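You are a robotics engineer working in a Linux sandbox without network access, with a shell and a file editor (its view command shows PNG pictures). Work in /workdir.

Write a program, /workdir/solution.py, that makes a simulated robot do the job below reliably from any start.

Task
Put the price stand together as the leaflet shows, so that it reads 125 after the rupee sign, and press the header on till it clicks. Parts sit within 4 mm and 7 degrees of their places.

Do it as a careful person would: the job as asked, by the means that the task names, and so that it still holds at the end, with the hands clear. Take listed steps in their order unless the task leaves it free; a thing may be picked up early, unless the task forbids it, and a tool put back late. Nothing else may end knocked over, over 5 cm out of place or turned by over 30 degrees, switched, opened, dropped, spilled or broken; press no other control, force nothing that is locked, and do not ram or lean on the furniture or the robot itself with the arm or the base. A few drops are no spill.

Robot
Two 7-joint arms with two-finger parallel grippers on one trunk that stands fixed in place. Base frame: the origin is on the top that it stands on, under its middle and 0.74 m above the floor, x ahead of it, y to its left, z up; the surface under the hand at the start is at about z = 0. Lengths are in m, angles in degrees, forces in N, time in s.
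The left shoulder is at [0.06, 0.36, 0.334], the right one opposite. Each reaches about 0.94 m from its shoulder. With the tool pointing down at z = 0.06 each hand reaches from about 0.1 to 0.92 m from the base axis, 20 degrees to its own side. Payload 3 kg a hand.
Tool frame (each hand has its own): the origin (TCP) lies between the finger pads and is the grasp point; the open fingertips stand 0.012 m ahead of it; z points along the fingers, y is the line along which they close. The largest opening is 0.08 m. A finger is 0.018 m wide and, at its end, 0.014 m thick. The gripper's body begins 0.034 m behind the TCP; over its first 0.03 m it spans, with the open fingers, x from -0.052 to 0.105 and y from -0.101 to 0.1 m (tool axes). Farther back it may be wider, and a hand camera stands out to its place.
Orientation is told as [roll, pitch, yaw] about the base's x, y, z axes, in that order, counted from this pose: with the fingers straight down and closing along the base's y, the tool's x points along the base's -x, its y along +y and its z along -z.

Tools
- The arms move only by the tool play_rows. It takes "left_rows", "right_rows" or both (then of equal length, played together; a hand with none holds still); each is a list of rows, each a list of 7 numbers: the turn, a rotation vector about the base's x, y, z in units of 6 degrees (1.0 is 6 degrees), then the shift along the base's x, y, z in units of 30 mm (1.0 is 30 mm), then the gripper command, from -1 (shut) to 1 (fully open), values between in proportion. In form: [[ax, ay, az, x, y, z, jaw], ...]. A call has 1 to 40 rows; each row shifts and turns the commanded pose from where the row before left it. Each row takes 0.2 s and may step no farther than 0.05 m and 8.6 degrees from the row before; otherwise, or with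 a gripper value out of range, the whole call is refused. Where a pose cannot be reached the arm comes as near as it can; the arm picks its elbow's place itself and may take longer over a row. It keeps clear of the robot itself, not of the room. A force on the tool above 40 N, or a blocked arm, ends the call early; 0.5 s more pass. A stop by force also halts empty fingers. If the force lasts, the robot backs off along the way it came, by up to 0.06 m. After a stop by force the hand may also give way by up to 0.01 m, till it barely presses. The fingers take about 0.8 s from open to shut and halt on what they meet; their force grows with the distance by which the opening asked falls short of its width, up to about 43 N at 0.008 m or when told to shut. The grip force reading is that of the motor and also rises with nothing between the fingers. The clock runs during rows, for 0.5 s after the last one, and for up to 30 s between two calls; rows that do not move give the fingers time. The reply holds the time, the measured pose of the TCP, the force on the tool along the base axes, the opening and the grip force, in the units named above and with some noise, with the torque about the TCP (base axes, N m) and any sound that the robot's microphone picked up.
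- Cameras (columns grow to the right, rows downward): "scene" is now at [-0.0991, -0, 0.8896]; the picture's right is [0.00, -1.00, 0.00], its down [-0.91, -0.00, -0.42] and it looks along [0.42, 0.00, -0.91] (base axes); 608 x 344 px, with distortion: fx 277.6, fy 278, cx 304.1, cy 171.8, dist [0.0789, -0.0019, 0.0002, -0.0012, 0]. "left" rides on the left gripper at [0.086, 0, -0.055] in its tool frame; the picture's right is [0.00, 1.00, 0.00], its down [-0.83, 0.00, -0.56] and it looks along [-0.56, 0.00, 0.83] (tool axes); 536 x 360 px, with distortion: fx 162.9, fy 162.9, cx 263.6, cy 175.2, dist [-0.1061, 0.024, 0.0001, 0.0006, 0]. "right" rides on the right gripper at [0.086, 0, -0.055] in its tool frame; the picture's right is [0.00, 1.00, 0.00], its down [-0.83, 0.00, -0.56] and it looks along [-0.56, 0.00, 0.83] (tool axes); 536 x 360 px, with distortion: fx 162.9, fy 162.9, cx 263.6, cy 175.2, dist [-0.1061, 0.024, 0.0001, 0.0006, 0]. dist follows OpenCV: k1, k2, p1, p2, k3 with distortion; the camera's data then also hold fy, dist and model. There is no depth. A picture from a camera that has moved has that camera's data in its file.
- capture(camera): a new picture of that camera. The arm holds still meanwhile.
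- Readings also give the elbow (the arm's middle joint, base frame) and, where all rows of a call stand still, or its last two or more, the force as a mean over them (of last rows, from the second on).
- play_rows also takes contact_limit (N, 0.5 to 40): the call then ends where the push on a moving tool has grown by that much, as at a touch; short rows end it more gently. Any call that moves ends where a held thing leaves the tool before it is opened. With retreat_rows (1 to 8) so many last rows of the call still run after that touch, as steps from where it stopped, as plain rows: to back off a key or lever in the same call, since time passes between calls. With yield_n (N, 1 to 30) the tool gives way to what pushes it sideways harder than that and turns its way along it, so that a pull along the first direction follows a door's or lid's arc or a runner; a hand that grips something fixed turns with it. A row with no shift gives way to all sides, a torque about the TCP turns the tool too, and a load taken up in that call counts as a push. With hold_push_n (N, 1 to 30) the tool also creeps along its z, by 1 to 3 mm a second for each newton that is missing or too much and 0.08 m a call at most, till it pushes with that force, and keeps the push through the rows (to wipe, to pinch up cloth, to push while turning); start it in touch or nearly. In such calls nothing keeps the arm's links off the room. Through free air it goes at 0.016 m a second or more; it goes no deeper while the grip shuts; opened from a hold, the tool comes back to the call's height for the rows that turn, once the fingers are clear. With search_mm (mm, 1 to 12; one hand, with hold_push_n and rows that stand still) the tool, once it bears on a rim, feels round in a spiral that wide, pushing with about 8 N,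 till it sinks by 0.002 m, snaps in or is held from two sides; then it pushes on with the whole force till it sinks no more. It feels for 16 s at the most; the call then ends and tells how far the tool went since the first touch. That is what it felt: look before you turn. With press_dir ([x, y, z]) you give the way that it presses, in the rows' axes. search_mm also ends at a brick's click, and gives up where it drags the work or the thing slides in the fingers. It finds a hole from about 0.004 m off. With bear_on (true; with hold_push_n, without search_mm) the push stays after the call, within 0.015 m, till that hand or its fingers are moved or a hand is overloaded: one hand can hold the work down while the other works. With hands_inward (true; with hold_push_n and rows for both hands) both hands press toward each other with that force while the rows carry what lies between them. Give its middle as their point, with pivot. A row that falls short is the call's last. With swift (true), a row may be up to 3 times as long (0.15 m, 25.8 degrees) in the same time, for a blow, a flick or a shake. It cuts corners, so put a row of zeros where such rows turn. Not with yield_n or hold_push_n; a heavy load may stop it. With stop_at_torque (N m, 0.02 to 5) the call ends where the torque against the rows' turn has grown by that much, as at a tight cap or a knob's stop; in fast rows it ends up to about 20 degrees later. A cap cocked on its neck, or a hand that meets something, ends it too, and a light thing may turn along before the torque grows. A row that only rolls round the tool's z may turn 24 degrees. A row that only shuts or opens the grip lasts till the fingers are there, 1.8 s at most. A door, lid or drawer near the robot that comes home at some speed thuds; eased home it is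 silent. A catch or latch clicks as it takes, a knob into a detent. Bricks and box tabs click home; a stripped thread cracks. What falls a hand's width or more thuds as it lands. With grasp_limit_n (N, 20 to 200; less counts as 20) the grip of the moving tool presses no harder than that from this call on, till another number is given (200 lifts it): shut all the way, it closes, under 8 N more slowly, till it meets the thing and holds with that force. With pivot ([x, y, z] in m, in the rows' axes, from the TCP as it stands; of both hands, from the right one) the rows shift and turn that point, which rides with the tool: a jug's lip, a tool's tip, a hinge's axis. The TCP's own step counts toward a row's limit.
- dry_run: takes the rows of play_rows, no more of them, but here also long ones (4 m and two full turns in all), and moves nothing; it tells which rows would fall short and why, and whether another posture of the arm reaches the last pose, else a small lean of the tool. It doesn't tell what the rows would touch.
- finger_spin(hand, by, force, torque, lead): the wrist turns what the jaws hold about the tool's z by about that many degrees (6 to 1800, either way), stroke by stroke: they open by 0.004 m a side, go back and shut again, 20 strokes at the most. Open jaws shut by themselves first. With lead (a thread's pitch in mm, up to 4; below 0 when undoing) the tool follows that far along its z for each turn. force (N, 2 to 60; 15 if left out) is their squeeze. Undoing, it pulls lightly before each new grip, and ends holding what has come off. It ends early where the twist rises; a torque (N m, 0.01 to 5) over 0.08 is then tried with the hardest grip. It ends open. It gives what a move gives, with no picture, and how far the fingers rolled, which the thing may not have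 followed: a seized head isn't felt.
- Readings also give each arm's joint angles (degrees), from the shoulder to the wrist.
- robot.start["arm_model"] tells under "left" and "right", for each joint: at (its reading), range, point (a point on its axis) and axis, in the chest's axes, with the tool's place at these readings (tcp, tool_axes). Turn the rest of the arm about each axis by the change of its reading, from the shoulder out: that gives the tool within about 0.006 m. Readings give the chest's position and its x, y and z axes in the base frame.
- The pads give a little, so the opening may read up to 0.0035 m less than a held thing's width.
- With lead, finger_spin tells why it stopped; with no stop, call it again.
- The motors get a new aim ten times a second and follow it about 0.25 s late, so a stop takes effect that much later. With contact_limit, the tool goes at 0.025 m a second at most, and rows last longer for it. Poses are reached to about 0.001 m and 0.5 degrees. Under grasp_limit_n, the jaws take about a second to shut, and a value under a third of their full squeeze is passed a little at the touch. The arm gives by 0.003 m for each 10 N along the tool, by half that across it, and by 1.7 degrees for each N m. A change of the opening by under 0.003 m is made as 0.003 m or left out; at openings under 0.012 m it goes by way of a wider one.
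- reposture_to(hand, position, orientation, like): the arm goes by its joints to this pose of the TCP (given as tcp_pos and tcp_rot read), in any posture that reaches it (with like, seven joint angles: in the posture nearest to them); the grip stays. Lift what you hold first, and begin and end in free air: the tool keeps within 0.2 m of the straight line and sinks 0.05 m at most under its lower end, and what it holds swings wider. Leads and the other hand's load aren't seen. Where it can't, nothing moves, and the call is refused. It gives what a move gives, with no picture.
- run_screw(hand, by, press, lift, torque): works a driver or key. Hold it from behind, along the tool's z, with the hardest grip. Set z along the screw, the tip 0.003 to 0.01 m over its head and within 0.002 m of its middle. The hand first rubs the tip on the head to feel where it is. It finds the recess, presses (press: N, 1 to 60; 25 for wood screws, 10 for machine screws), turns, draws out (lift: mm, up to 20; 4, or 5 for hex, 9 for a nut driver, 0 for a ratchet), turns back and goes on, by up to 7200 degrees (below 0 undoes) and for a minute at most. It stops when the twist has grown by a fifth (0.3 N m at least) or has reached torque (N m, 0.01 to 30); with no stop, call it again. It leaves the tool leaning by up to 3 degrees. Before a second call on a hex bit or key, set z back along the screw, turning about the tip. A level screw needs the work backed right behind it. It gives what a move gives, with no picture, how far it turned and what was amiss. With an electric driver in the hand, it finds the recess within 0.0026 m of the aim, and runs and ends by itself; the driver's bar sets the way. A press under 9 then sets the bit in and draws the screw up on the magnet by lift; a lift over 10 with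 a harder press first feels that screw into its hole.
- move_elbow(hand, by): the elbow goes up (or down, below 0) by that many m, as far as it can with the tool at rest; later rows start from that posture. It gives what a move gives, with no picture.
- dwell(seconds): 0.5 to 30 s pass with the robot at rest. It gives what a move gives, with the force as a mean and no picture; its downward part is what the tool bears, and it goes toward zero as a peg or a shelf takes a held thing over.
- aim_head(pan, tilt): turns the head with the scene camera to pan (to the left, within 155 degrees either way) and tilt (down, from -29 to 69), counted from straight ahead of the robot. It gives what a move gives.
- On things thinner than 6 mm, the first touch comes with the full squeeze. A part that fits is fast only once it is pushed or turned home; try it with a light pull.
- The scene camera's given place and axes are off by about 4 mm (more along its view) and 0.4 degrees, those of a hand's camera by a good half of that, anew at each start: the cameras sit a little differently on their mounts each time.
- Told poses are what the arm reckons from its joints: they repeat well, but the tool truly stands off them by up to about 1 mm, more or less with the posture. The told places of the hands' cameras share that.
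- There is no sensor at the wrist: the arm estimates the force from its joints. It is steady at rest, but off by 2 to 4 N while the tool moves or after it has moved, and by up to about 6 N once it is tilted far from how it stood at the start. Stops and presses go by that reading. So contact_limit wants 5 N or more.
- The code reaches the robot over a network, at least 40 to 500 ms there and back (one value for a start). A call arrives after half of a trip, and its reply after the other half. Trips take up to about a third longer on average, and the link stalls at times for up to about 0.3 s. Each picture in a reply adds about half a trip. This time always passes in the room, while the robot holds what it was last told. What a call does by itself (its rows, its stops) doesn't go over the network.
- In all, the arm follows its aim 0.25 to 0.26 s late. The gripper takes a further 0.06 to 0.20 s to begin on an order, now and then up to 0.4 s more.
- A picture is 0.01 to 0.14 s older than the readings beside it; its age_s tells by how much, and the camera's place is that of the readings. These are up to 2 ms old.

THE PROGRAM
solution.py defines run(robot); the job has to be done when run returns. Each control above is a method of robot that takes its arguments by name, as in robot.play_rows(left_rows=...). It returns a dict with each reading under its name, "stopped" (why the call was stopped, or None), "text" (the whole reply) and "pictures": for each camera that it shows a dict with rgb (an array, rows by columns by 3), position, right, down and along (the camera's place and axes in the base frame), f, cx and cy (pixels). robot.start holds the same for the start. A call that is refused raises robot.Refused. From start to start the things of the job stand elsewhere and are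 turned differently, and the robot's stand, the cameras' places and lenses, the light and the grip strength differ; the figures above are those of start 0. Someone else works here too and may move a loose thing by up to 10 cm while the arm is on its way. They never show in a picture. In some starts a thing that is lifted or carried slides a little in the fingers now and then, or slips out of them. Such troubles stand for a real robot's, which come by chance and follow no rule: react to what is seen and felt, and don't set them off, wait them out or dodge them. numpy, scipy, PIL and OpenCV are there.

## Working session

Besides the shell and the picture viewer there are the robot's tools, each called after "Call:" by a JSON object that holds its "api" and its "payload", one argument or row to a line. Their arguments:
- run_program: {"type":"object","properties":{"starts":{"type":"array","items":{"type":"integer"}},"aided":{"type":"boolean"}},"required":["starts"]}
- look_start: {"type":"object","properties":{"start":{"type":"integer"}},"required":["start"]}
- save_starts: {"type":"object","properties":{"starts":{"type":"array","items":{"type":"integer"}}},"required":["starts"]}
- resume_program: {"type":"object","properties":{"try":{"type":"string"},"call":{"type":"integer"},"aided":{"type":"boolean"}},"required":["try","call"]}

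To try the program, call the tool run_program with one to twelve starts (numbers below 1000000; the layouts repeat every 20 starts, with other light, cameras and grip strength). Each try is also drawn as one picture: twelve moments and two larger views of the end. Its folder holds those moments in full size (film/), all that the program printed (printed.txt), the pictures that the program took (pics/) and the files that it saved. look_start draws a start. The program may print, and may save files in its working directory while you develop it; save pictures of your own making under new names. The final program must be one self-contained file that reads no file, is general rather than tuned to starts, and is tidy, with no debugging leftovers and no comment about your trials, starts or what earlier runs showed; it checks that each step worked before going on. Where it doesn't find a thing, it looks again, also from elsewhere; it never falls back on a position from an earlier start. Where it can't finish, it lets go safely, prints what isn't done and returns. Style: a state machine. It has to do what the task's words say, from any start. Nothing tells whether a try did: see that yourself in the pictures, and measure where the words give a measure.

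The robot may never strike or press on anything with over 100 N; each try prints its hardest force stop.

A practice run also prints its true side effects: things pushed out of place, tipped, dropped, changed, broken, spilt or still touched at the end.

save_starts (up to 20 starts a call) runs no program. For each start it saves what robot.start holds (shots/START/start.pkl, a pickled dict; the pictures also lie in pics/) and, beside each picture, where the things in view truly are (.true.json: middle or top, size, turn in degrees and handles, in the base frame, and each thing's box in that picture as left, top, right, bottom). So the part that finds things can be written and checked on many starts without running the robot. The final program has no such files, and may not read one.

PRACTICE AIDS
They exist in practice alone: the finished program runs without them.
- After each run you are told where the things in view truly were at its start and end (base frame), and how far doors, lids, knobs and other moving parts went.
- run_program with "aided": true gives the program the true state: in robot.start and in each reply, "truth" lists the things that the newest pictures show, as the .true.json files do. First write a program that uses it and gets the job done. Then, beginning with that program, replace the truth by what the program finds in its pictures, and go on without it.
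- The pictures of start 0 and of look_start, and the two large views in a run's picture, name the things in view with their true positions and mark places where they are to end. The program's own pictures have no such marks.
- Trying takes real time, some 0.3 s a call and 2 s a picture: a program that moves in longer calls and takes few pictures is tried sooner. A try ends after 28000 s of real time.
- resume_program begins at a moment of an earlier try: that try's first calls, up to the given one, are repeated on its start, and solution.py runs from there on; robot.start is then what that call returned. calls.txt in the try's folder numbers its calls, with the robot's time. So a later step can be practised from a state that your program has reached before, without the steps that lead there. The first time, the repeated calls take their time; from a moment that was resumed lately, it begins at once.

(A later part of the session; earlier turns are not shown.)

```bash
cd /workdir && sed -n 1,420p dev/p5_job.py
```

```text
# ---------------------------------------------------------------- the job

ORDER = ["stem", "frame", "rupee", "1", "2", "5", "header"]
LOOK_OUTS = [[(0.30, 0.02, 0), (0.32, 0.13, 45), (0.30, 0.03, 90), (0.30, 0.11, 150)],   # x, y across, yaw
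             [(0.40, 0.25, 90), (0.28, 0.18, 60), (0.24, -0.02, 60)],
             [(0.38, 0.0, 0), (0.38, 0.05, 130), (0.34, 0.24, 120)]]
# Aims that are tried in turn at a rim: along the fingers' closing line, which is seen best, and across it.
AIMS = [(0.0, 0.0)] + sorted(itertools.product(span(1.2 * MM, 0.6 * MM), span(2.1 * MM, 0.7 * MM)),
                             key=lambda aim: np.hypot(1.6 * aim[0], aim[1]))
SHIFTS = [pose(yaw=angle)[:3, 0] * length for length in (0.016, 0.029, 0.042, 0.06, 0.08, 0.10)
          for angle in range(0, 360, 30)]
# Searches in turn: how far a fallen part is thought to have got, and where the hand circles, from where it fell.
SEARCHES = [(0.07, (0, 0, 0)), (0.035, (0.02, 0.02, 0)), (0.14, (0, -0.1, 0)), (0.15, (0, 0.1, 0))]
MOST_SHIFT = 0.043      # how far a holder may be slid in all
NO_WAY = 6.0            # the cost of a step for which there is no grip
LEANS = range(-32, 33, 8)


def top_grips(height, offsets):
    """Grips from above across a thing's depth, in its own axes, each with its cost."""
    return [(hand_pose((0, offset, height), yaw, lean), abs(offset) / (max(offsets) or 1))
            for yaw, offset, lean in itertools.product((90, -90), offsets, LEANS)]


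def side_grips(heights, tips):
    """Grips across a lying part's width, with the fingertips so far past its middle; the first are the best."""
    return [(pose(yaw=yaw) @ hand_pose((tip - 0.012, 0, height), 0, 90 + lean) @ pose(yaw=roll),
             abs(lean) / 32 + 50 * abs(height - heights[0]) + 150 * (tips[0] - tip) + roll / 250)
            for yaw, roll, height, tip, lean in itertools.product((0, 180), (0, 180), heights, tips, LEANS)]


def height_grips(height, offsets, tips):
    """Grips across a lying part's height, off its middle to leave room for the other hand."""
    return [(pose(yaw=yaw) @ hand_pose((tip - 0.012, end * offset, height / 2), 0, 90) @ pose(yaw=roll),
             20 * abs(offset - offsets[0]) + 150 * (tips[0] - tip))
            for yaw, roll, end, offset, tip in itertools.product((0, 180), (90, -90), (1, -1), offsets, tips)]


class Kind:
    """How a thing may be gripped; for a part also where it goes, how deep it enters and how hard it is pushed."""

    def __init__(self, thickness, grips, turns=(0,), carrier=None, seat=(0, 0, 0), depth=0.0, pushes=(), spare=0.02):
        self.thickness, self.opening, self.grips, self.turns = thickness, thickness + spare, grips, turns
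        self.carrier, self.seat, self.depth, self.pushes = carrier, pose(seat), depth, pushes

    def place(self):
        return self.carrier.pose() @ self.seat


TILE_GRIPS = top_grips(0.066, (0, 0.008, -0.008))
FOOT = Kind(0.0336, top_grips(0.038, (0,)), (0, 90))
LYING = {"stem": Kind(0.020, side_grips((0.03, 0.02, 0.04, 0.012), (0.004, 0.0, -0.004)), (0, 90), spare=0.012),
         "frame": Kind(0.030, side_grips((0.008, 0.004), (0.006, 0.0, -0.006)), spare=0.012),
         "header": Kind(0.07, height_grips(0.07, (0.074, 0.058, 0.042), (0.004, 0.002, -0.0005)), spare=0.01)}
LYING.update(dict.fromkeys(POCKETS, Kind(0.0437, side_grips((0.022, 0.012, 0.032), (0.005, 0.0005, -0.0015)),
                                         spare=0.012)))


class Plan:
    """A grip in the part's own axes, with the part counted as turned so much at its holder and in its seat."""

    def __init__(self, grip, turn_from, turn_to, cost):
        self.grip, self.turn_from, self.turn_to, self.cost = grip, pose(yaw=turn_from), pose(yaw=turn_to), cost

    def above(self, thing, height, aside=0.0):
        """The hand's pose this far over the grip, and to the side along its closing line."""
        tool = thing.pose() @ self.turn_from @ self.grip
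        up = np.cross(tool[:3, 1], np.cross((0, 0, 1), tool[:3, 1]))
        return shifted(tool, height * up / norm(up) + aside * tool[:3, 1])


class Job:
    def __init__(self, robot):
        self.robot = robot
        self.arm, self.idle = Arm(robot, "left"), Arm(robot, "right")
        self.roots = self.foot, self.board, self.rack = make_foot(), make_board(), make_rack()
        self.parts = {part.name: part for part in (make_stem(), make_frame(), make_header())}
        for name, part in self.parts.items():
            part.put(self.board, pose(BOARD_SEATS[name]), ON_RIB if name == "header" else IN_HOLDER)
        self.tiles = [make_tile("tile") for _ in RACK_SEATS]
        for tile, seat in zip(self.tiles, RACK_SEATS):
            tile.put(self.rack, pose(seat), IN_HOLDER)
        stem, frame, header = self.parts.values()
        self.bodies = [*self.roots, stem, frame, header, *self.tiles]
        self.homes = {body: (body.parent, body.seat, body.play) for body in self.bodies}
        self.kinds = {
            "stem": Kind(0.020, top_grips(0.073, (0,)), (0, 90, 180, 270), self.foot, (0, 0, 0.0142), 0.0318, (20, 30)),
            "frame": Kind(0.014, top_grips(0.068, (0, 0.0482, -0.0482)), (0,), stem, (0, 0, 0.0648), 0.0202, (20, 30)),
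            "header": Kind(0.004, top_grips(0.050, (0, 0.02, -0.02, 0.04, -0.04)), (0, 180), frame, (0, 0, 0.078),
                           0.020, (25, 32, 39))}
        for name, across in POCKETS.items():
            self.kinds[name] = Kind(0.005, TILE_GRIPS, (0,), frame, (0, across, 0.028), 0.050, (9, 14))
        self.todo = list(ORDER)
        self.views = []
        self.plan = self.way = self.gripped = self.arranged_for = self.last_seen = self.taken_up = None
        self.other_hand = []        # its shapes, while it holds a part out
        self.leaflet = []           # its shape and pose, once a search has shown it
        self.pressed_home = False
        self.counts = {}
        self.slid = {root: np.zeros(3) for root in self.roots}
        self.dead_ends = set()      # (arm, kind) for which no grip was in reach
        self.failed_grips = []      # (arm, pose) to which the hand did not get down

    @property
    def part(self):
        return self.parts[self.todo[0]]

    @property
    def kind(self):
        return self.kinds[self.todo[0]]

    def count(self, what, most):
        """Count a repeat within the present step, and give up after too many."""
        key = len(self.todo), what
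        self.counts[key] = self.counts.get(key, 0) + 1
        if self.counts[key] > most:
            raise Trouble(f"{what} did not succeed")
        return self.counts[key]

    def scene(self):
        return [body for body in self.bodies if body.known()] + self.other_hand

    def family(self, root):
        return [body for body in self.scene() if root in body.chain()]

    def load(self):
        return [body for body in self.scene() if body.held()]

    def tiles_read(self):
        return all(name in self.parts for name in POCKETS)

    def source(self):
        """The thing on the table that is needed next, besides the foot."""
        return self.part.chain()[-1] if self.tiles_read() else self.rack

    def astray(self):
        return self.source() not in self.roots

    def travel(self):
        return OFFER + 0.16 if self.other_hand else TRAVEL

    def over_seat(self, height, aside=0.0, across=0.0):
        """The hand's pose that has the held part this high over its seat."""
        return self.kind.place() @ self.plan.turn_to @ pose((aside, across, height)) @ inv(self.part.in_parent())

    def height_over_seat(self):
        return (inv(self.kind.place()) @ self.part.pose())[2, 3]

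    # ---- room for the hand

    def fixtures(self):
        return [(MAST, pose())] + [(ARM_BASE, pose(arm.shoulder * (1, 1, 0))) for arm in (self.arm, self.idle)]

    def obstacles(self):
        """What matters only beside a fallen part: the studs on the parts holder, and the leaflet."""
        if not (self.todo and self.astray()) or self.load():
            return []
        return ([(RIB_AND_PEG, self.board.pose())] if self.board.known() else []) + self.leaflet

    def back_line(self):
        """The least x at which the leaflet may stand, behind the foot and the holders."""
        return np.median([root.pose()[0, 3] for root in self.roots if root.known()]) + 0.1

    def room(self, tool, opening=None, skip=()):
        """The gap between the hand at this pose, with what it holds, and everything else."""
        fingers = make_fingers(self.arm.width if opening is None else opening)
        movers = [(HAND, tool), (fingers, tool)] + [(body, body.pose(tool)) for body in self.load()]
        others = [(body, body.pose()) for body in self.scene() if not body.held() and body not in skip]
        others += [(MAST, pose()), (TABLE_TOP, pose())] + self.obstacles()
        return min(gap(*mover, *other) for mover in movers for other in others)

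    def base_room(self, tool):
        """How far the gripper's body stays from the axes of both arms' bases."""
        rim = carry(tool, [(x, y, z) for x in (-0.035, 0.035) for y in (-0.1, -0.05, 0, 0.05, 0.1)
                           for z in (-0.04, -0.1)] + [(0.105, 0, -0.06)])
        return min(norm(rim[:, :2] - arm.shoulder[:2], axis=1).min() for arm in (self.arm, self.idle))

    def fits(self, tool):
        """Whether hand and wrist stay off the arms' bases, and off the wall and its sill behind the leaflet."""
        farthest = carry(tool, corners(np.vstack([HAND.boxes, WRIST.boxes])))[..., 0].max()
        return self.base_room(tool) > 0.065 and farthest < self.back_line() + 0.25

    def clear_of(self, tool):
        """The same pose, raised till the hand has room."""
        while self.room(tool) < 0.007 and tool[2, 3] < self.travel():
            tool = shifted(tool, (0, 0, 0.005))
        return tool

    def off_shoulders(self, tool):
        while self.base_room(tool) < 0.14:
            tool = shifted(tool, (0.01, 0, 0))
        return tool

    def gate(self, tool):
        """The pose at travel height from which the hand comes down to this one, clear of the shoulders."""
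        return self.off_shoulders(raised(tool, self.travel()))

    def rise(self):
        if self.arm.pose[2, 3] < self.travel() - 0.01:
            clear = self.clear_of(shifted(self.arm.pose, (0, 0, 0.025)))
            self.arm.go(clear, self.gate(clear))
        self.arm.lift_elbow()

    def home_in(self, goal, tip, within):
        """Small steps land at random: repeat them till a point of the tool is over its place. False if it cannot be."""
        for step in range(12):
            miss = difference(self.arm.pose @ pose(tip), goal @ pose(tip))
            if norm(miss[:2]) < within and abs(miss[2]) < 2.5 * MM and norm(miss[3:]) < (0.35 + 0.02 * step) * DEG:
                break
            if step and norm(miss[:3]) > 5 * MM:
                return False
            within *= 1.06
            share = 1.0 if norm(miss[:2]) > 1.2 * MM else 0.75
            turn = miss[3:] * (norm(miss[3:]) > 0.25 * DEG)
            change = np.r_[share * miss[:2], miss[2] + 1.5 * MM * (step % 2), turn]
            if not self.arm.move(advanced(self.arm.pose @ pose(tip), change) @ inv(pose(tip)), step=0.003,
                                 contact_limit=6):
                return False
        return True

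    # ---- looking

    def snap(self):
        return View(self.arm, self.robot.capture(camera=self.arm.side)["pictures"][self.arm.side])

    def look(self, *places):
        """Take a picture from each of these poses, or from where the hand is."""
        for place in places or [None]:
            if place is not None:
                self.arm.go(place)
            self.views.append(self.snap())
            if self.load():
                self.follow_slide()

    def note_grip(self, astray):
        """See how the part lies in the fingers before it is lifted."""
        part = self.part
        self.views, part.play = [self.snap()], LOOSELY_KNOWN if astray else JUST_GRIPPED
        fit(self.views, [part], self.scene(), (6, 4, 2.5, 1.5))
        self.gripped = part.in_parent()
        part.put(self.arm, self.gripped, LOOSELY_KNOWN if astray else IN_FINGERS, part.pivot[:3, 3])

    def follow_slide(self):
        """See whether the held part has sunk between the pads; if so, the older views no longer hold."""
        part, view, scene = self.part, self.views[-1], self.scene()
        off_centre, loose = abs(part.pivot[1, 3]) > 0.012, part.play is LOOSELY_KNOWN
        start, rolls = part.in_parent() if loose else self.gripped, span(20, 1.0) if off_centre else (0.0,)
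        scores, seats = scan(view, part, scene, start, np.arange(-2, 34, 0.5) * MM, rolls)
        moves = np.array([unlikeness(part.in_parent(), seat) for seat in seats])
        if scores.max() > scores[moves <= max(moves.min(), 1.5 * MM)].max() + 0.06:
            seat = seats[scores.argmax()]
            part.put(self.arm, seat, LOOSELY_KNOWN if off_centre or loose else IN_FINGERS, inv(seat)[:3, 3])
            self.views = [view]

    def locate(self, root):
        """Find a thing in the present views: where it was, or else, if it stands on the table, anywhere."""
        scene = [body for body in self.bodies if body.known() or root in body.chain()] + self.other_hand

        def attempt(place, reaches=(6, 4, 2.5, 1.5)):
            return trial(self.views, root, scene, place, root.play, reaches)

        if self.other_hand and root is self.part:
            return self.locate_held_out()
        quality, place = attempt(root.pose(), (2.5, 1.5)) if root.known() else (0, None)
        if quality < 0.88 and root.known():
            quality, place = max((quality, place), attempt(root.pose()), key=lambda result: result[0])
        if root not in self.roots:
            if quality >= root.least_support:
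                root.put(None, place, ASTRAY, root.middle[:3, 3])
            return quality >= root.least_support
        if quality < 0.75:
            middle = heading(root.pose()) if root.known() else (-7 if root is self.foot else 0)
            others = [body.pose()[:3, 3] for body in self.roots if body is not root and body.known()]
            places = likely_places(self.views, root, middle + np.arange(-45, 46, 3), self.load())
            trials = [attempt(place) for place in places
                      if all(norm(place[:3, 3] - other) > 0.06 for other in others)]
            quality, place = max(trials + [(quality, place)], key=lambda result: result[0])
        if quality >= 0.7:
            root.put(None, pose((*place[:2, 3], 0), heading(place)), ON_TABLE)
        return quality >= 0.7

    def locate_held_out(self):
        """The part in the other hand may have drooped or sunk between the pads."""
        part, in_hand, fits = self.part, self.taken_up[2], []
        for droop, depth in itertools.product(span(18, 6), span(3.5, 3.5)):
            start = self.idle.pose @ pose((0, 0, depth * MM), pitch=droop) @ in_hand
            quality, place = trial(self.views, part, self.scene(), start, HELD_OUT, (3, 2, 1.5))
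            fits.append((quality - abs(droop) / 150 - abs(depth) / 100, place))
        quality, place = max(fits + [(part.least_support, self.idle.pose @ in_hand)], key=lambda result: result[0])
        part.put(None, place, HELD_OUT, part.middle[:3, 3])
        return True

    def track(self, *roots):
        """Bring these things, with all that they carry, and the held part up to date."""
        for root in roots:
            if not self.locate(root):
                return False
            if self.arm.mount_doubt[0, 0] > (1.5 * MM) ** 2:       # this camera's first use
                fit(self.views, [root], self.scene(), (6, 4, 2.5, 1.5))
        fit(self.views, sum((self.family(root) for root in roots), self.load()), self.scene())
        return True

    def still_there(self, root):
        """Track a thing. False if it is not found, or if it has been moved."""
        before = root.pose()
        return self.track(root) and distance(before, root.pose()) < 0.01

    def circle(self, at):
        """Poses all round a point that the arm can hold, with the camera turned toward it."""
        leaflet, tools = pose((self.back_line(), at[1], 0), pitch=LEAFLET_LEAN), []
        for turn in (70, 20, -30, -80, -130):
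            tool = pose((*at[:2], 0), self.arm.bearing(at) + self.arm.sign * turn) @ hand_pose((-0.03, 0, 0.17), 0)
            tool = self.clear_of(self.off_shoulders(tool))
            while gap(HAND, tool, LEAFLET, leaflet) < 0.01 or gap(make_fingers(0.08), tool, LEAFLET, leaflet) < 0.01:
                tool = shifted(tool, (0, 0, 0.01))
            if self.arm.strain(tool) < 1 and self.arm.can_follow(self.gate((tools + [tool])[0]), *tools, tool):
                tools.append(tool)
        return tools

    def face_view(self, tiles):
        """A pose that the arm can reach from which the fronts of all these tiles show well."""
        faces = np.array([tile.pose() @ pose((0, 0, 0.03)) for tile in tiles])
        middle = pose(faces[:, :3, 3].mean(0), heading(faces[0]))
        choices = []
        for yaw, back, side, height in itertools.product(range(-90, 91, 30), (0.0, 0.03, 0.06, 0.09, 0.12),
                                                         (0.0, 0.05, 0.1), (0.1, 0.13, 0.16, 0.2)):
            tool = middle @ hand_pose((-back, -np.sign(yaw) * side, height), yaw)
            camera = tool @ self.arm.told_mount
            rays = faces[:, :3, 3] - camera[:3, 3]
            local = rays @ camera[:3, :3]
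            framed = (np.abs(local[:, 0]) < 1.3 * local[:, 2]) & (np.abs(local[:, 1] / local[:, 2] + 0.33) < 0.57)
            if framed.all() and self.arm.strain(tool) < 1 and self.base_room(tool) > 0.1:
                choices.append((-((rays @ middle[:3, 0]) / norm(rays, axis=1) ** 2).min(), tool))
        roomy = (tool for _, tool in sorted(choices, key=lambda choice: choice[0]) if self.room(tool) > 0.02)
        return next((tool for tool in itertools.islice(roomy, 12) if self.arm.can_follow(self.gate(tool), tool)), None)

    def signs_on(self, tiles):
        """Look at these tiles from the front: their scores for each sign, or None if they cannot be seen."""
        tool = self.face_view(tiles)
        if tool is None:
            return None
        self.views = []
        self.look(self.gate(tool), tool)
        found = self.track(tiles[0].chain()[-1])
        scores = np.array([read_sign(self.views, tile, self.scene()) for tile in tiles])
        self.rise()
        return scores * found

    # ---- planning

    def failed(self, arm, tool):
        return any(other is arm and unlikeness(tool, goal) < 0.005 for other, goal in self.failed_grips)

    def plans(self, arm, thing, kind, seating=True, most_strain=1.02):
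        """The grips with which an arm might take a thing, and seat it too, the easiest first."""
        found, opening, lying = [], kind.opening, kind in LYING.values()
        for turn, (grip, grip_cost) in itertools.product((0, 90) if 90 in kind.turns else (0,), kind.grips):
            pick = thing.pose() @ pose(yaw=turn) @ grip
            if tilt(pick) > 45 or arm.strain(pick) > most_strain or not self.fits(pick) or self.failed(arm, pick):
                continue
            for turn_to in kind.turns if seating and not lying else (0,):
                place = arm.offering(grip)[0] if lying else kind.place() @ pose(yaw=turn_to) @ grip if seating else pick
                swing = abs(arm.wrist_turn(pick) - arm.wrist_turn(place)) * (not lying)
                stops = [pick] if lying else [pick, place]
                strain = max(max(arm.strain(tool), arm.strain(self.gate(tool))) for tool in stops)
                cramp = max(0.0, 0.115 - min(self.base_room(pick), self.base_room(place)))
                cost = (grip_cost + max(tilt(pick), tilt(place)) / 16 + swing / 150
                        + 6 * max(0.0, strain - 0.85) + 60 * cramp)
                if strain <= most_strain and swing <= 165:
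                    found.append((Plan(grip, turn, turn_to, cost), pick, place))
        return (plan for plan, pick, place in sorted(found, key=lambda entry: entry[0].cost)
                if gap(HAND, plan.grip, thing, pose()) > 0.002
                and gap(make_fingers(opening), plan.grip, thing, pose()) > 0
                and self.room(pick, opening, [thing]) > (0.0005 if lying or self.idle.laden else 0.004)
                and self.room(place, opening, [thing] + self.other_hand) > 0.0005
                and (not lying or self.can_pass(arm, plan.grip, kind.thickness)))

    def hold_out(self, tool, in_hand, opening):
        """Count the part as standing in the other hand, which has this pose."""
        self.part.put(None, tool @ in_hand, ASTRAY, self.part.middle[:3, 3])
        self.other_hand = [make_hand(), make_fingers(opening)]
        for shape in self.other_hand:
            shape.put(None, tool, ASTRAY)

    def can_pass(self, giver, grip, opening):
        """Whether the other arm would find a grip on the part that this one holds out."""
        with unchanged([self, self.part]):
            self.hold_out(giver.offering(grip)[1], pose((0, 0, -0.005)) @ inv(grip), opening)
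            return self.least_cost(self.idle if giver is self.arm else self.arm, self.part, self.kind) < NO_WAY

    def least_cost(self, arm, thing, kind, **limits):
        best = next(self.plans(arm, thing, kind, **limits), None)
        return min(best.cost, NO_WAY - 1) if best else NO_WAY

    def first_in_reach(self, thing, kind, shift=None):
        """The easiest grip that the arm can follow through a shift, to the other hand or to the part's seat."""
        for plan in itertools.islice(self.plans(self.arm, thing, kind, shift is None), 14):
            pick = plan.above(thing, 0)
            above = shifted(pick, (0, 0, 0.045))
            margin = [shifted(pick, (-0.003, side, -0.002)) for side in (-0.003, 0.003)]
            if shift is not None:
                onward = [shifted(pick, shift), shifted(above, shift)]
                if self.room(onward[0], kind.opening, self.family(thing.chain()[-1])) < 0.004:
                    continue
            elif kind in LYING.values():
                onward = [above, self.gate(above), *self.arm.offering(plan.grip)]
            elif self.other_hand:
                onward = [above]
            else:
                place = kind.place() @ plan.turn_to @ plan.grip
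                onward = [above, self.gate(above), self.gate(place), shifted(place, (0, 0, 0.06)), place]
            if self.arm.can_follow(self.gate(above), above, *margin, *onward):
                return plan
        return None

    def outlook(self, names):
        """The cost of each of these steps in turn for the better arm, with some reach to spare."""
        costs = []
        with unchanged(self.bodies):
            for name in names:
```

```bash
cd /workdir && sed -n 420,760p dev/p5_job.py
```

```text
            for name in names:
                part, kind = self.parts[name], self.kinds[name]
                if part.known() and part.parent is not None:
                    costs.append(min(self.least_cost(arm, part, kind, most_strain=0.98)
                                     for arm in (self.arm, self.idle)))
                part.put(kind.carrier, kind.seat, IN_SOCKET)
        return np.array(costs)

    def rated_shifts(self, root, names):
        """The ways to move a thing over the table, each with the costs of these steps afterwards, the best first."""
        others = [(body, body.pose()) for body in self.roots if body is not root and body.known()]
        others += self.fixtures()
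        deepest = max(root.pose()[0, 3], self.back_line() - 0.055)
        rated = []
        for shift in SHIFTS:
            place, far = shifted(root.pose(), shift), norm(self.slid[root] + shift) > MOST_SHIFT
            allowed = place[0, 3] <= deepest if root is self.foot else not far
            if allowed and all(gap(root, shifted(root.pose(), share * shift), *other)
                               >= min(0.008, gap(root, root.pose(), *other)) for other in others for share in (0.5, 1)):
                with unchanged([root]):
                    root.put(None, place, ON_TABLE)
                    costs = self.outlook(names)
                rated.append((costs.sum() + 20 * norm(shift) + far, costs, shift))
        return [entry[1:] for entry in sorted(rated, key=lambda entry: entry[0])]

    def ways_out(self):
        """Free ways to drag the fallen part, first those after which it is easiest to grip and has most room."""
        part, kind, start, rated = self.part, LYING[self.todo[0]], self.part.pose(), []
        others = self.fixtures() + self.obstacles() + [(body, body.pose()) for body in self.scene() if body is not part]
        for angle, length in itertools.product(range(0, 360, 30), (0.014, 0.027, 0.05, 0.09)):
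            shift = length * pose(yaw=heading(self.homes[part][0].pose()) + angle)[:3, 0]
            gaps = np.array([[gap(part, shifted(start, share * shift), *other) for other in others]
                             for share in (0, 0.1, 0.3, 0.6, 1)])
            if (gaps >= np.where(gaps[0] < 0.002, gaps[0] - 0.005, 0.001)).all():
                with unchanged([part]):
                    part.put(None, shifted(start, shift), ASTRAY)
                    plan = self.first_in_reach(part, kind)
                    cost = min(plan.cost if plan else NO_WAY, 2 + self.least_cost(self.idle, part, kind))
                rated.append((cost + np.exp(-gaps[-1] / 0.04).sum(), shift))
        return [shift for _, shift in sorted(rated, key=lambda entry: entry[0])]

    def ways_to_drag(self):
        """Start and end poses for shut fingers on top of the fallen part, first those well clear of the arms."""
        part, rated = self.part, []
        size = np.ptp(corners(part.hull), axis=(0, 1))
        for (rank, shift), off_centre in itertools.product(enumerate(self.ways_out()[:3]), (0, 0.38, -0.38)):
            touch = carry(part.pose() @ part.middle, off_centre * size * (size == size.max())) + (0, 0, 0.2)
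            touch[2] -= min(0.2, cast(touch, np.array([(0, 0, -1.0)]), [(part.pose(), part.hull)])[0][0])
            for yaw, lean in itertools.product(range(0, 360, 30), span(30, 15)):
                start = hand_pose(touch, yaw, lean) @ pose((-0.008 * np.sign(lean), 0, -0.012))
                path = start, shifted(start, shift)
                free = min(self.base_room(tool @ pose((0, 0, -back))) for tool in path for back in (0, 0.12))
                if free > 0.075 and all(self.arm.strain(tool) < 1 and self.fits(tool) for tool in path):
                    rated.append((0.02 * rank + abs(off_centre) / 20 + abs(lean) / 2000 - min(free, 0.14), path))
        return (path for _, path in sorted(rated, key=lambda entry: entry[0])
                if all(self.room(tool, 0, [part]) > 0.002 for tool in path))

    # ---- gripping and pushing

    def look_down(self, thing, kind, plan):
        """Come down toward a grip, looking on the way. False if the thing is not where it was."""
        root = thing.chain()[-1]
        self.arm.set_opening(max(0.06, kind.thickness + 0.026))
        self.views = []
        self.look(self.gate(plan.above(thing, 0.045)))
        if root in self.roots and not self.still_there(root):
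            return False
        aside = max((0.03, -0.03), key=lambda aside: self.base_room(plan.above(thing, 0.06, aside)))
        self.look(self.clear_of(plan.above(thing, 0.06, aside)), self.clear_of(plan.above(thing, 0.035)))
        if not self.still_there(root):
            return False
        return bool(self.other_hand) or support(self.views[-2:], thing, self.scene()) >= thing.least_support

    def take_hold(self, thing, kind, plan):
        """Come down on a thing and grip it. False if it was not there to be gripped."""
        if not self.look_down(thing, kind, plan):
            return False
        self.arm.grip(kind.opening)
        goal = plan.above(thing, 0)
        if kind in LYING.values():      # along the fingers, till their tips touch what the part lies on
            far, near, beyond = (goal @ pose((0, 0, ahead)) for ahead in (-0.027, -0.005, 0.005))
            if self.arm.move(far, near, step=0.005, contact_limit=8):
                self.arm.move(beyond, step=0.001, contact_limit=6)
            down = self.arm.pose[2, 3] < goal[2, 3] + 0.0035
        else:
            down = self.arm.move(goal, step=0.005, contact_limit=8) and self.home_in(goal, (0, 0, 0), 0.6 * MM)
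        if not down:
            self.failed_grips.append((self.arm, goal))
            self.arm.go(plan.above(thing, 0.04))
            return False
        self.arm.grip(0)
        if abs(self.arm.width - kind.thickness) > 0.003:
            self.let_go(kind)
            return False
        return True

    def count_as_held(self):
        """The pads have centred the part between them; along them it lies as it was seen."""
        seen = inv(self.plan.above(self.part, 0)) @ self.arm.pose
        grip = self.plan.grip @ nudge(difference(pose(), seen) * (1, 0, 1, 0, 1, 0))
        self.gripped = inv(grip)
        self.part.put(self.arm, self.gripped, IN_FINGERS, grip[:3, 3])
        self.arm.laden, self.pressed_home = True, False

    def let_go(self, kind):
        self.arm.laden = False
        self.arm.grip(kind.opening - 0.004)
        self.arm.go(shifted(self.arm.pose, (0, 0, 0.04)), step=0.01)

    def shift_thing(self, root, shift):
        """Carry the bare foot by its socket, or drag a holder by a part that stands in it. False if out of reach."""
        handles = [root] if root is self.foot else [part for part in self.family(root) if part is not root]
        lift = np.array([0, 0, 0.012 if root is self.foot else 0.0])
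        handles.sort(key=lambda part: abs(np.cross(difference(root.pose(), part.pose())[:3], shift)[2]))
        for handle in handles:
            kind = FOOT if handle is root else self.kinds["1" if handle in self.tiles else handle.name]
            plan = self.first_in_reach(handle, kind, shift)
            if plan:
                if self.take_hold(handle, kind, plan):
                    start = self.arm.pose
                    if self.arm.move(shifted(start, lift), step=0.002):
                        self.arm.move(shifted(self.arm.pose, shift), step=0.002, contact_limit=15)
                        self.arm.move(shifted(self.arm.pose, -1.1 * lift), step=0.002)
                    moved = difference(start, self.arm.pose)[:3] * (1, 1, 0)
                    root.put(None, shifted(root.pose(), moved), ON_TABLE)
                    self.slid[root] = self.slid[root] + moved
                    self.dead_ends.clear()
                    self.let_go(kind)
                return True
        return False

    def push_down(self, stages, force):
        """Along the seat's axis, by stages of (length, step), till the force has grown by so much."""
        down, rows = -self.kind.place()[:3, 2], []
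        for length, step in stages:
            count = max(1, int(np.ceil(length / step)))
            rows += [self.arm.row(np.r_[down * max(length, 0) / count, 0, 0, 0])] * count
        self.arm.play(rows, contact_limit=force)

    def draw_out(self):
        """Lift the held part along the seat's axis till it is well over the rim."""
        length = self.kind.depth + 0.02 - self.height_over_seat()
        self.arm.go(shifted(self.arm.pose, length * self.kind.place()[:3, 2]), step=0.005)

    # ---- the states; each returns the next

    def begin(self):
        self.arm.draw_in()
        self.idle.park()
        self.arm.reach_in()
        return self.survey

    def swap_arms(self):
        self.count("changing hands", 12)
        self.rise()
        self.arm.park()
        self.arm, self.idle = self.idle, self.arm
        self.arm.reach_in()
        return self.survey

    def survey(self):
        """Find the foot and the holder that is needed next, from further look-outs if need be."""
        self.count("looking round", 20)
        self.rise()
        needed = [self.foot] + ([] if self.load() or self.astray() else [self.source()])
        if not self.load():
            self.arm.set_opening(0.08)
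        self.views = []
        across = -self.arm.sign
        for look_outs in LOOK_OUTS:
            self.look(*[hand_pose((x, 0.03 + across * y, TRAVEL + 0.02), across * yaw) for x, y, yaw in look_outs])
            if self.track(*needed):
                for root in self.roots:
                    if not root.known():
                        self.locate(root)
                return self.carry if self.load() else self.choose
        if self.load():
            raise Trouble("the foot was not found")
        return self.swap_arms

    def read_tiles(self):
        """Tell the tiles in the holder apart."""
        self.count("reading the tiles", 4)
        scores = self.signs_on(self.tiles)
        if scores is None:
            return self.swap_arms
        names = {list(SIGNS)[sign]: self.tiles[row] for row, sign in zip(*linear_sum_assignment(-scores))
                 if scores[row, sign] > 0.6}
        if any(name not in names for name in POCKETS):
            return self.survey
        for name, tile in names.items():
            tile.name = name
        self.parts.update(names)
        return self.choose

    def arrange(self):
        """Move the bare foot if some part could not be brought to it where it stands."""
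        blocked = (self.outlook(ORDER) == NO_WAY).sum() if self.todo == ORDER else 0
        if blocked and self.count("placing the foot", 12) < 7:
            shifts = [shift for costs, shift in self.rated_shifts(self.foot, ORDER)
                      if (costs == NO_WAY).sum() < blocked]
            if shifts:
                moved = any(self.shift_thing(self.foot, shift) for shift in shifts[:3])
                return self.survey if moved else self.swap_arms
        self.arranged_for = self.foot.pose()
        return self.choose

    def choose(self):
        """Settle on an arm and a grip for the next part."""
        if not self.tiles_read():
            return self.read_tiles
        if self.arranged_for is None or distance(self.arranged_for, self.foot.pose()) > 0.01:
            return self.arrange
        if not self.source().known():
            return self.search if self.astray() else self.swap_arms
        self.count("planning", 24)
        self.rise()
        ways = [(self.kind, self.pick)] + [(LYING[self.todo[0]], self.take_up)] * self.astray()
        for kind, state in ways:
            own, other = (NO_WAY if (arm, kind) in self.dead_ends else self.least_cost(arm, self.part, kind)
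                          for arm in (self.arm, self.idle))
            if other < NO_WAY and (own == NO_WAY or other + 1.2 < own):
                return self.swap_arms
            self.plan = self.first_in_reach(self.part, kind) if own < NO_WAY else None
            if self.plan:
                self.way = kind
                return state
            self.dead_ends.add((self.arm, kind))
            if other < NO_WAY:
                return self.swap_arms
        return self.drag if self.astray() else self.make_room

    def make_room(self):
        """Slide the holder a little, to where an arm can take the next part."""
        self.count("making room", 6)
        holder, name = self.source(), self.todo[0]
        for_other_arm = []
        for _, shift in self.rated_shifts(holder, [name])[:12]:
            with unchanged([holder]):
                holder.put(None, shifted(holder.pose(), 0.85 * shift), ON_TABLE)
                helps = self.first_in_reach(self.part, self.kind) is not None
                if self.least_cost(self.idle, self.part, self.kind) < NO_WAY:
                    for_other_arm.append(shift)
            if helps and self.shift_thing(holder, shift):
                return self.survey
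        if not for_other_arm:
            raise Trouble("no arm can reach the next part")
        return self.survey if self.idle.parked and self.shift_thing(holder, for_other_arm[0]) else self.swap_arms

    def pick(self):
        """Grip the part from above: in its holder, where it has landed or, to press it again, in its seat."""
        attempt, astray = self.count("picking up", 8), self.astray()
        seated = self.part.parent is self.kind.carrier
        if not self.take_hold(self.part, self.kind, self.plan):
            return self.search if astray or (attempt % 2 == 0 and not seated) else self.survey
        self.count_as_held()
        if seated:
            return self.press
        self.note_grip(astray)
        self.arm.go(shifted(self.arm.pose, (0, 0, 0.025)), step=0.005)
        return self.carry

    def carry(self):
        self.rise()
        seated = self.over_seat(0)
        if not self.arm.can_follow(self.gate(seated), seated):
            return self.put_back
        self.arm.go(self.gate(seated), step=0.025)
        self.views = []
        self.look()
        return self.align if self.still_there(self.foot) else self.survey

    def align(self):
        """Look at the part and its seat together: from both sides, then from just over the rim."""
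        self.count("lining up", 2 * len(AIMS))
        mouth = self.kind.depth
        for height, aside in ((0.03, 0.03), (0.022, -0.03)):
            self.look(self.clear_of(self.over_seat(mouth + height, aside)))
            if not self.still_there(self.foot):
                return self.survey
        self.arm.go(self.clear_of(self.over_seat(mouth + 0.022)))
        free = self.arm.move(self.over_seat(mouth + 0.007), step=0.004, contact_limit=6)
        self.look()
        if not self.still_there(self.foot):
            return self.survey
        if free and len(self.views) >= 3:
            return self.insert
        self.draw_out()
        return self.align

    def insert(self):
        """Feed the part in gently. If it lands on the rim, look again and try the next aim."""
        mouth, attempt = self.kind.depth, self.count("fitting the part", len(AIMS))
        goal = self.over_seat(mouth + 0.003, *AIMS[attempt - 1])
        self.arm.sounds.clear()
        if self.home_in(goal, self.part.in_parent()[:3, 3], 0.25 * MM):
            self.push_down([(0.008, 0.001), (mouth - 0.008, 0.003), (0.009, 0.001)], 6)
        if self.todo[0] == "stem" and abs(self.height_over_seat() - mouth) < 0.004:
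            self.arm.play([self.arm.row(np.zeros(6))] * 3, hold_push_n=10, search_mm=3, press_dir=[0, 0, -1])
        if self.height_over_seat() > 2.5 * MM:
            self.views = []
            self.look()
        if self.height_over_seat() < mouth - 0.005:
            return self.press
        self.draw_out()
        return self.align

    def press(self):
        """Push the part home: the header till it clicks, the others till they stand on the floor of their seats."""
        clips = self.todo[0] == "header"

        def home():
            if clips:
                return any("snap" in sound or "click" in sound for sound in self.arm.sounds)
            return self.height_over_seat() < 2.5 * MM

        for k, force in enumerate(self.kind.pushes):
            if not home() or (k == 0 and self.part not in self.tiles):
                self.push_down([(max(self.height_over_seat(), 0) + 0.004 + 0.0005 * force, 0.001)], force)
        self.pressed_home = home() or (clips and self.height_over_seat() < 1.0 * MM)
        if self.pressed_home:
            return self.release
        self.draw_out()
        self.views = []
        return self.align

    def release(self):
        self.let_go(self.kind)
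        return self.check

    def check(self):
        """See that the part sits in its place."""
        part, kind = self.part, self.kind
        part.put(kind.carrier, kind.seat, IN_POCKET if part in self.tiles else IN_SOCKET)
        self.arm.set_opening(0.07)
        start, front = self.arm.pose, kind.place()[:3, 0]
        self.views = []
        self.look(*[self.clear_of(shifted(start, aside * front)) for aside in (0.035, -0.04)])
        if not self.track(self.foot):
            self.look(self.gate(start))
            if not self.track(self.foot):
```

```bash
cd /workdir && sed -n 760,953p dev/p5_job.py; cat dev/p2_arm.py
```

```text
            if not self.track(self.foot):
                raise Trouble("the stand is no longer in view")
        rises = np.arange(-2, kind.depth / MM + 5, 0.5) * MM
        scores = sum(scan(view, part, self.scene(), kind.seat, -rises)[0] for view in self.views) / len(self.views)
        rise = rises[np.argmax(scores + 0.08 * (rises < 1.5 * MM))]
        part.put(kind.carrier, kind.seat @ pose((0, 0, rise * (rise > 2.5 * MM))), part.play)
        self.track(self.foot)
        if support(self.views, part, self.scene()) < part.least_support:
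            return self.search
        if rise > 2.5 * MM or not self.pressed_home:
            self.plan.turn_from = self.plan.turn_to
            return self.pick
        self.todo.pop(0)
        self.dead_ends, self.failed_grips = set(), []
        return self.choose if self.todo else self.finish

    def lost(self):
        """The part has left the fingers: it may have sunk into its seat, or else it has fallen."""
        self.count("holding on to the part", 4)
        place = self.part.pose()
        self.part.put(None, place, ASTRAY)
        self.let_go(self.kind)
        return self.check if norm((inv(self.kind.place()) @ place)[:2, 3]) < 0.004 else self.search

    def search(self):
        """Look all round for a part that has fallen or is not where it should be."""
        attempt, part = self.count("finding the part", 8), self.part
        if part.known():
            self.last_seen = part.pose()
        part.put(None, None, ASTRAY)
        self.dead_ends.clear()
        self.arm.set_opening(0.08)
        self.rise()
        scatter, aside = SEARCHES[(attempt - 1) % len(SEARCHES)]
        circles = (self.circle(self.last_seen[:3, 3] + np.multiply(share, aside)) for share in (1, 0.5, 0))
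        tools = next((tools for tools in circles if len(tools) >= 3), None)
        if tools is None:
            return self.swap_arms
        self.views = []
        self.look(self.gate(tools[0]), *tools)
        self.rise()
        for root in self.roots:
            if root.known() and norm(difference(root.pose(), self.last_seen)[:2]) < 0.2:
                self.track(root)
        leaflet = find_leaflet(self.views, self.scene(), self.back_line())
        if leaflet is not None:
            self.leaflet = [(LEAFLET, leaflet)]
        part.put(*self.homes[part])
        at_home = trial(self.views, part, self.scene(), part.seat, part.play, (2, 1.5))[0] if part.known() else 0
        if at_home < 0.8:
            part.put(None, None, ASTRAY)
            quality, place = find_fallen(self.views, part, self.scene(), self.last_seen, scatter)
            if at_home > max(part.least_support + 0.12, quality - 0.12):
                part.put(*self.homes[part])
            elif quality > part.least_support + 0.15:
                part.put(None, place, ASTRAY, part.middle[:3, 3])
        return self.choose

    def drag(self):
        """The fallen part cannot be gripped where it lies: press the shut fingers on it and draw it out."""
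        self.count("dragging the fallen part", 10)
        self.rise()
        part, paths = self.part, itertools.islice(self.ways_to_drag(), 50)
        path = next((path for path in paths if self.arm.can_follow(self.gate(path[0]), *path)), None)
        if path is None:
            self.dead_ends.add((self.arm, "drag"))
            return self.clear_away if (self.idle, "drag") in self.dead_ends else self.swap_arms
        plan, shift = Plan(inv(part.pose()) @ path[0], 0, 0, 0), difference(*path)[:3]
        if self.look_down(part, self.kind, plan):
            self.arm.grip(0)
            self.arm.move(plan.above(part, 0.012), step=0.005, contact_limit=8)
            if not self.arm.move(plan.above(part, -0.012), step=0.001, contact_limit=6):
                self.arm.move(*[self.arm.pose] * 6, shifted(self.arm.pose, shift), step=0.003, hold_push_n=8,
                              press_dir=[0, 0, -1])
                part.put(None, shifted(part.pose(), shift), ASTRAY)
                self.counts.pop((len(self.todo), "finding the part"), None)
            self.arm.go(shifted(self.arm.pose, (0, 0, 0.04)), step=0.01)
        return self.search

    def clear_away(self):
        """Slide the holder away from the fallen part, to give the hand room."""
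        attempt, holder = self.count("making room by the fallen part", 3), self.homes[self.part][0]
        shifts = sorted((shift for _, shift in self.rated_shifts(holder, [])),
                        key=lambda shift: -distance(shifted(holder.pose(), shift), self.part.pose()))
        if any(self.shift_thing(holder, shift) for shift in shifts[:4]):
            return self.search
        if attempt > 1:
            raise Trouble("the fallen part is out of reach")
        return self.swap_arms

    def take_up(self):
        """Grip the lying part from the side and hold it out, upright, to the other hand."""
        attempt = self.count("taking up the fallen part", 6)
        if not self.take_hold(self.part, LYING[self.todo[0]], self.plan):
            return self.search if attempt % 2 else self.drag
        self.count_as_held()
        self.taken_up = self.arm.pose, self.plan.grip, self.gripped
        self.arm.go(shifted(self.arm.pose, (0, 0, 0.025)), step=0.005)
        self.rise()
        self.arm.draw_in()
        self.arm.go(*self.arm.offering(self.plan.grip))
        self.hold_out(self.arm.pose, self.gripped, self.arm.width)
        self.arm, self.idle = self.idle, self.arm
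        self.arm.unpark()
        self.rise()
        return self.take_over

    def take_over(self):
        """Take the part from the other hand. A tile that lay on its face may turn out to be upside down."""
        part, (picked_at, grip, gripped) = self.part, self.taken_up
        if part in self.tiles and grip[0, 2] < 0:
            scores = self.signs_on([part])
            if scores is not None and scores[0, list(SIGNS).index(part.name)] < 0.6:
                self.taken_up = picked_at, grip, gripped @ part.middle @ pose(roll=180) @ inv(part.middle)
                return self.lay_back
        self.plan = self.first_in_reach(part, self.kind)
        if not (self.plan and any(self.take_hold(part, self.kind, self.plan) for _ in range(2))):
            return self.lay_back
        self.count_as_held()
        self.idle.laden, self.other_hand = False, []
        self.idle.grip(self.idle.width + 0.02)
        self.idle.go(self.idle.pose @ pose((0, 0, -0.09)), step=0.015)
        self.idle.go(self.idle.offering(grip)[0])
        self.idle.park()
        self.note_grip(True)
        return self.carry

    def lay_back(self):
        """The hand that holds the part out lays it down where it took it."""
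        picked_at, grip, gripped = self.taken_up
        self.rise()
        self.arm.park()
        self.arm, self.idle, self.other_hand = self.idle, self.arm, []
        self.part.put(self.arm, gripped, IN_FINGERS)
        self.arm.go(self.arm.offering(grip)[0], self.gate(picked_at), shifted(picked_at, (0, 0, 0.025)))
        self.arm.move(picked_at, step=0.003, contact_limit=6)
        self.part.put(None, self.part.pose(), ASTRAY, self.part.middle[:3, 3])
        self.let_go(LYING[self.todo[0]])
        return self.choose

    def back_off(self):
        self.count("getting clear", 3)
        if self.way and self.astray() and not self.load():
            self.dead_ends.add((self.arm, self.way))
        self.arm.move(shifted(self.arm.pose, (0, 0, 0.03)), step=0.01)
        return self.lay_back if self.other_hand else self.survey

    def put_back(self):
        """Stand the held part back in its holder."""
        holder, seat, play = self.homes[self.part]
        tools = [holder.pose() @ seat @ self.plan.turn_from @ pose((*aim, 0)) @ inv(self.part.in_parent())
                 for aim in AIMS[:9]]
        self.rise()
        self.arm.go(self.gate(tools[0]))
        for tool in tools:
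            self.arm.go(shifted(tool, (0, 0, 0.03)))
            self.arm.move(shifted(tool, (0, 0, -0.003)), step=0.003, contact_limit=6)
            if self.arm.pose[2, 3] < tool[2, 3] + 0.003:
                break
        self.part.put(holder, seat, play)
        self.let_go(self.kind)
        return self.survey

    def give_up(self):
        if self.other_hand:
            self.lay_back()
        elif self.load():
            self.put_back()
        self.rise()

    def finish(self):
        """Read the stand from the front, and leave it with the hands clear."""
        self.rise()
        scores = self.signs_on([self.parts[name] for name in POCKETS])
        signs = [list(SIGNS)[row.argmax()] if row.max() > 0.5 else "?" for row in ([] if scores is None else scores)]
        print("Done:" if signs == list(POCKETS) else "Put together, but not confirmed:", "the stand reads", *signs)


def run(robot):
    job = Job(robot)
    state, failed = job.begin, False
    while state:
        try:
            state = state()
        except (Slipped, Bumped, Trouble, robot.Refused) as trouble:
            if failed or not job.todo:
                return
            if isinstance(trouble, Slipped):
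                state = job.lost
            elif isinstance(trouble, Bumped):
                state = job.back_off
            else:
                print(f"Not done: {', '.join(job.todo)} ({trouble})")
                state, failed = job.give_up, True
# ---------------------------------------------------------------- the arms

TRAVEL = 0.30       # height of the TCP between places
OFFER = 0.37        # height at which one hand holds a part out to the other
MOUNT_SPREAD = spread(2.5, 2.5, 4.0, 0.3, 0.3, 0.3)


class Trouble(Exception):
    """The job cannot go on."""


class Bumped(Exception):
    """The arm was stopped where nothing should have been in its way."""


class Slipped(Exception):
    """The part has left the fingers."""


def camera_pose(picture):
    matrix = pose(picture["position"])
    axes = np.array([picture["right"], picture["down"], picture["along"]]).T
    matrix[:3, :3] = Rotation.from_matrix(axes).as_matrix()
    return matrix


class Arm:
    """One arm with its gripper and its camera."""

    def __init__(self, robot, side):
        self.robot, self.side = robot, side
        self.sign = 1 if side == "left" else -1
        self.shoulder = np.add(robot.start["chest position"], robot.start["arm_model"][side]["point"][1])
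        self.sounds = []
        self.note(robot.start)
        self.jaw = 1.0
        self.parked = self.laden = False
        self.told_mount = inv(self.pose) @ camera_pose(robot.start["pictures"][side])
        self.mount_error = np.zeros(6)
        self.mount_doubt = np.diag(MOUNT_SPREAD ** 2)

    def note(self, reply):
        roll, pitch, yaw = reply[self.side + "_tcp_rot"]
        self.pose = pose(reply[self.side + "_tcp_pos"], yaw, pitch, roll) @ FINGERS_DOWN
        self.width = reply[self.side + "_width"]
        self.elbow = np.array(reply[self.side + "_elbow"])
        self.stopped = reply["stopped"]
        self.sounds += [line for line in reply["text"].splitlines() if line.startswith("heard")]

    def row(self, change):
        return [float(v) for v in np.r_[change[3:] / (6 * DEG), change[:3] / 0.03, self.jaw]]

    def rows_through(self, goals, step, turn):
        """Rows along straight lines through these poses, no longer than step and turn."""
        rows, start = [], self.pose
        for goal in goals:
            stops, swing = [start, goal], self.wound(goal) - self.wound(start)
            if abs(swing) > 150:        # the short way round may lead past the wrist's stop
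                stops.insert(1, advanced(start, np.r_[difference(start, goal)[:3], 0, 0, swing * DEG] / 2))
            for change in map(difference, stops, stops[1:]):
                count = int(np.ceil(max(norm(change[:3]) / step, norm(change[3:]) / (turn * DEG), 1e-3)))
                rows += [self.row(change / count)] * count
            start = goal
        return rows

    def play(self, rows, **options):
        """False if the arm was stopped."""
        for first in range(0, len(rows), 40):
            self.note(self.robot.play_rows(**{self.side + "_rows": rows[first:first + 40]}, **options))
            if self.laden and (self.width < 0.002 or "left the tool" in str(self.stopped)):
                raise Slipped()
            if self.stopped:
                return False
        return True

    def move(self, *goals, step=0.035, turn=7.0, **options):
        """Go through these poses. False if the arm was stopped."""
        return self.play(self.rows_through(goals, step, turn), **options)

    def go(self, *goals, **options):
        """Go through free air."""
        if not self.move(*goals, **options):
            raise Bumped(self.stopped)

    def can_follow(self, *goals):
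        rows = self.rows_through(goals, 0.05, 15.0)
        if len(rows) > 40:
            rows = self.rows_through(goals, 0.15, 40.0)
        try:
            return "every row is in reach" in self.robot.dry_run(**{self.side + "_rows": rows})["text"]
        except self.robot.Refused:
            return False

    def set_opening(self, width):
        self.jaw = float(np.clip(width / 0.04 - 1, -1, 1))

    def grip(self, width):
        self.set_opening(width)
        for _ in range(2):
            if self.play([self.row(np.zeros(6))]):
                break

    def bearing(self, at):
        return np.degrees(np.arctan2(at[1] - self.shoulder[1], at[0] - self.shoulder[0]))

    def wrist_turn(self, tool):
        """About where the last joint stands with the elbow up."""
        return self.sign * wrap(heading(tool @ FINGERS_DOWN) - self.bearing(tool[:3, 3]))

    def wound(self, tool):
        """The hand's heading as the sum of the turns of shoulder and wrist."""
        return self.bearing(tool[:3, 3]) + self.sign * self.wrist_turn(tool)

    def strain(self, tool):
        """0 for a pose in the middle of the arm's range, 1 and more where it cannot be held."""
        flange = tool[:3, 3] - 0.207 * tool[:3, 2] - self.shoulder
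        outward = flange - tool[:3, 2] * (flange @ tool[:3, 2])
        stretch = norm(flange - 0.088 * outward / norm(outward))
        return max(abs(stretch - 0.468) / 0.235, abs(self.wrist_turn(tool) + 20) / 130)

    def station(self, bearing, radius, height):
        """The hand's pose with the wrist straight; a positive bearing is to the arm's own side."""
        return pose((*self.shoulder[:2], height), self.sign * bearing) @ hand_pose((radius, 0, 0), 0)

    def swing(self, bearing, radius, height):
        """Turn the whole arm about its shoulder, with the elbow up."""
        like = [-bearing, -36 + 230 * (radius - 0.36), 0, 140, 0, 65, 0]
        position, orientation = self.station(bearing, radius, height)[:3, 3].tolist(), [0, 0, self.sign * bearing]
        self.note(self.robot.reposture_to(hand=self.side, position=position, orientation=orientation, like=like))
        if self.stopped:
            raise Bumped(self.stopped)

    def lift_elbow(self):
        """Near its limits the arm lets the elbow sink sideways; from there it would swing wide."""
        sideways = pose(yaw=self.bearing(self.pose[:3, 3]))[:3, 1]
        if abs((self.elbow - self.shoulder) @ sideways) > 0.15:
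            with contextlib.suppress(self.robot.Refused):
                self.note(self.robot.move_elbow(hand=self.side, by=0.3))

    def draw_in(self):
        """Up and toward the shoulder, away from whatever stands behind the work."""
        self.lift_elbow()
        outward = self.pose[:3, 3] - self.shoulder
        outward[2] = 0
        high = shifted(raised(self.pose, 0.38), -0.02 * outward / norm(outward))
        near = shifted(high, -(norm(outward) - 0.40) * outward / norm(outward))
        self.go(high, near)

    def park(self):
        if not self.parked:
            self.draw_in()
            self.go(self.station(0, 0.38, 0.4), self.station(40, 0.38, 0.4))
            self.swing(70, 0.36, 0.38)
            self.swing(134, 0.46, 0.33)
            self.parked = True

    def unpark(self):
        for bearing in (65, 0) if self.parked else ():
            self.swing(bearing, 0.36, 0.38)
        self.parked = False

    def reach_in(self):
        """Bring the hand over the work."""
        self.unpark()
        self.swing(-55, 0.42, 0.36)

    def offering(self, grip):
        """For a part with this grip on its side: a pose ahead of the shoulder, and one that holds it out."""
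        turn = pose(yaw=-np.degrees(np.arctan2(grip[1, 2], grip[0, 2]))) @ shifted(grip, -grip[:3, 3])
        across, slant = (60, 35) if abs(grip[2, 1]) > 0.5 else (90, 0)      # the wrist cannot roll all round
        return (pose((0.42, 0.36 * self.sign, OFFER), -across * self.sign, 90) @ turn,
                pose((0.40, 0.04 * self.sign, OFFER), -across * self.sign, slant) @ turn)
```

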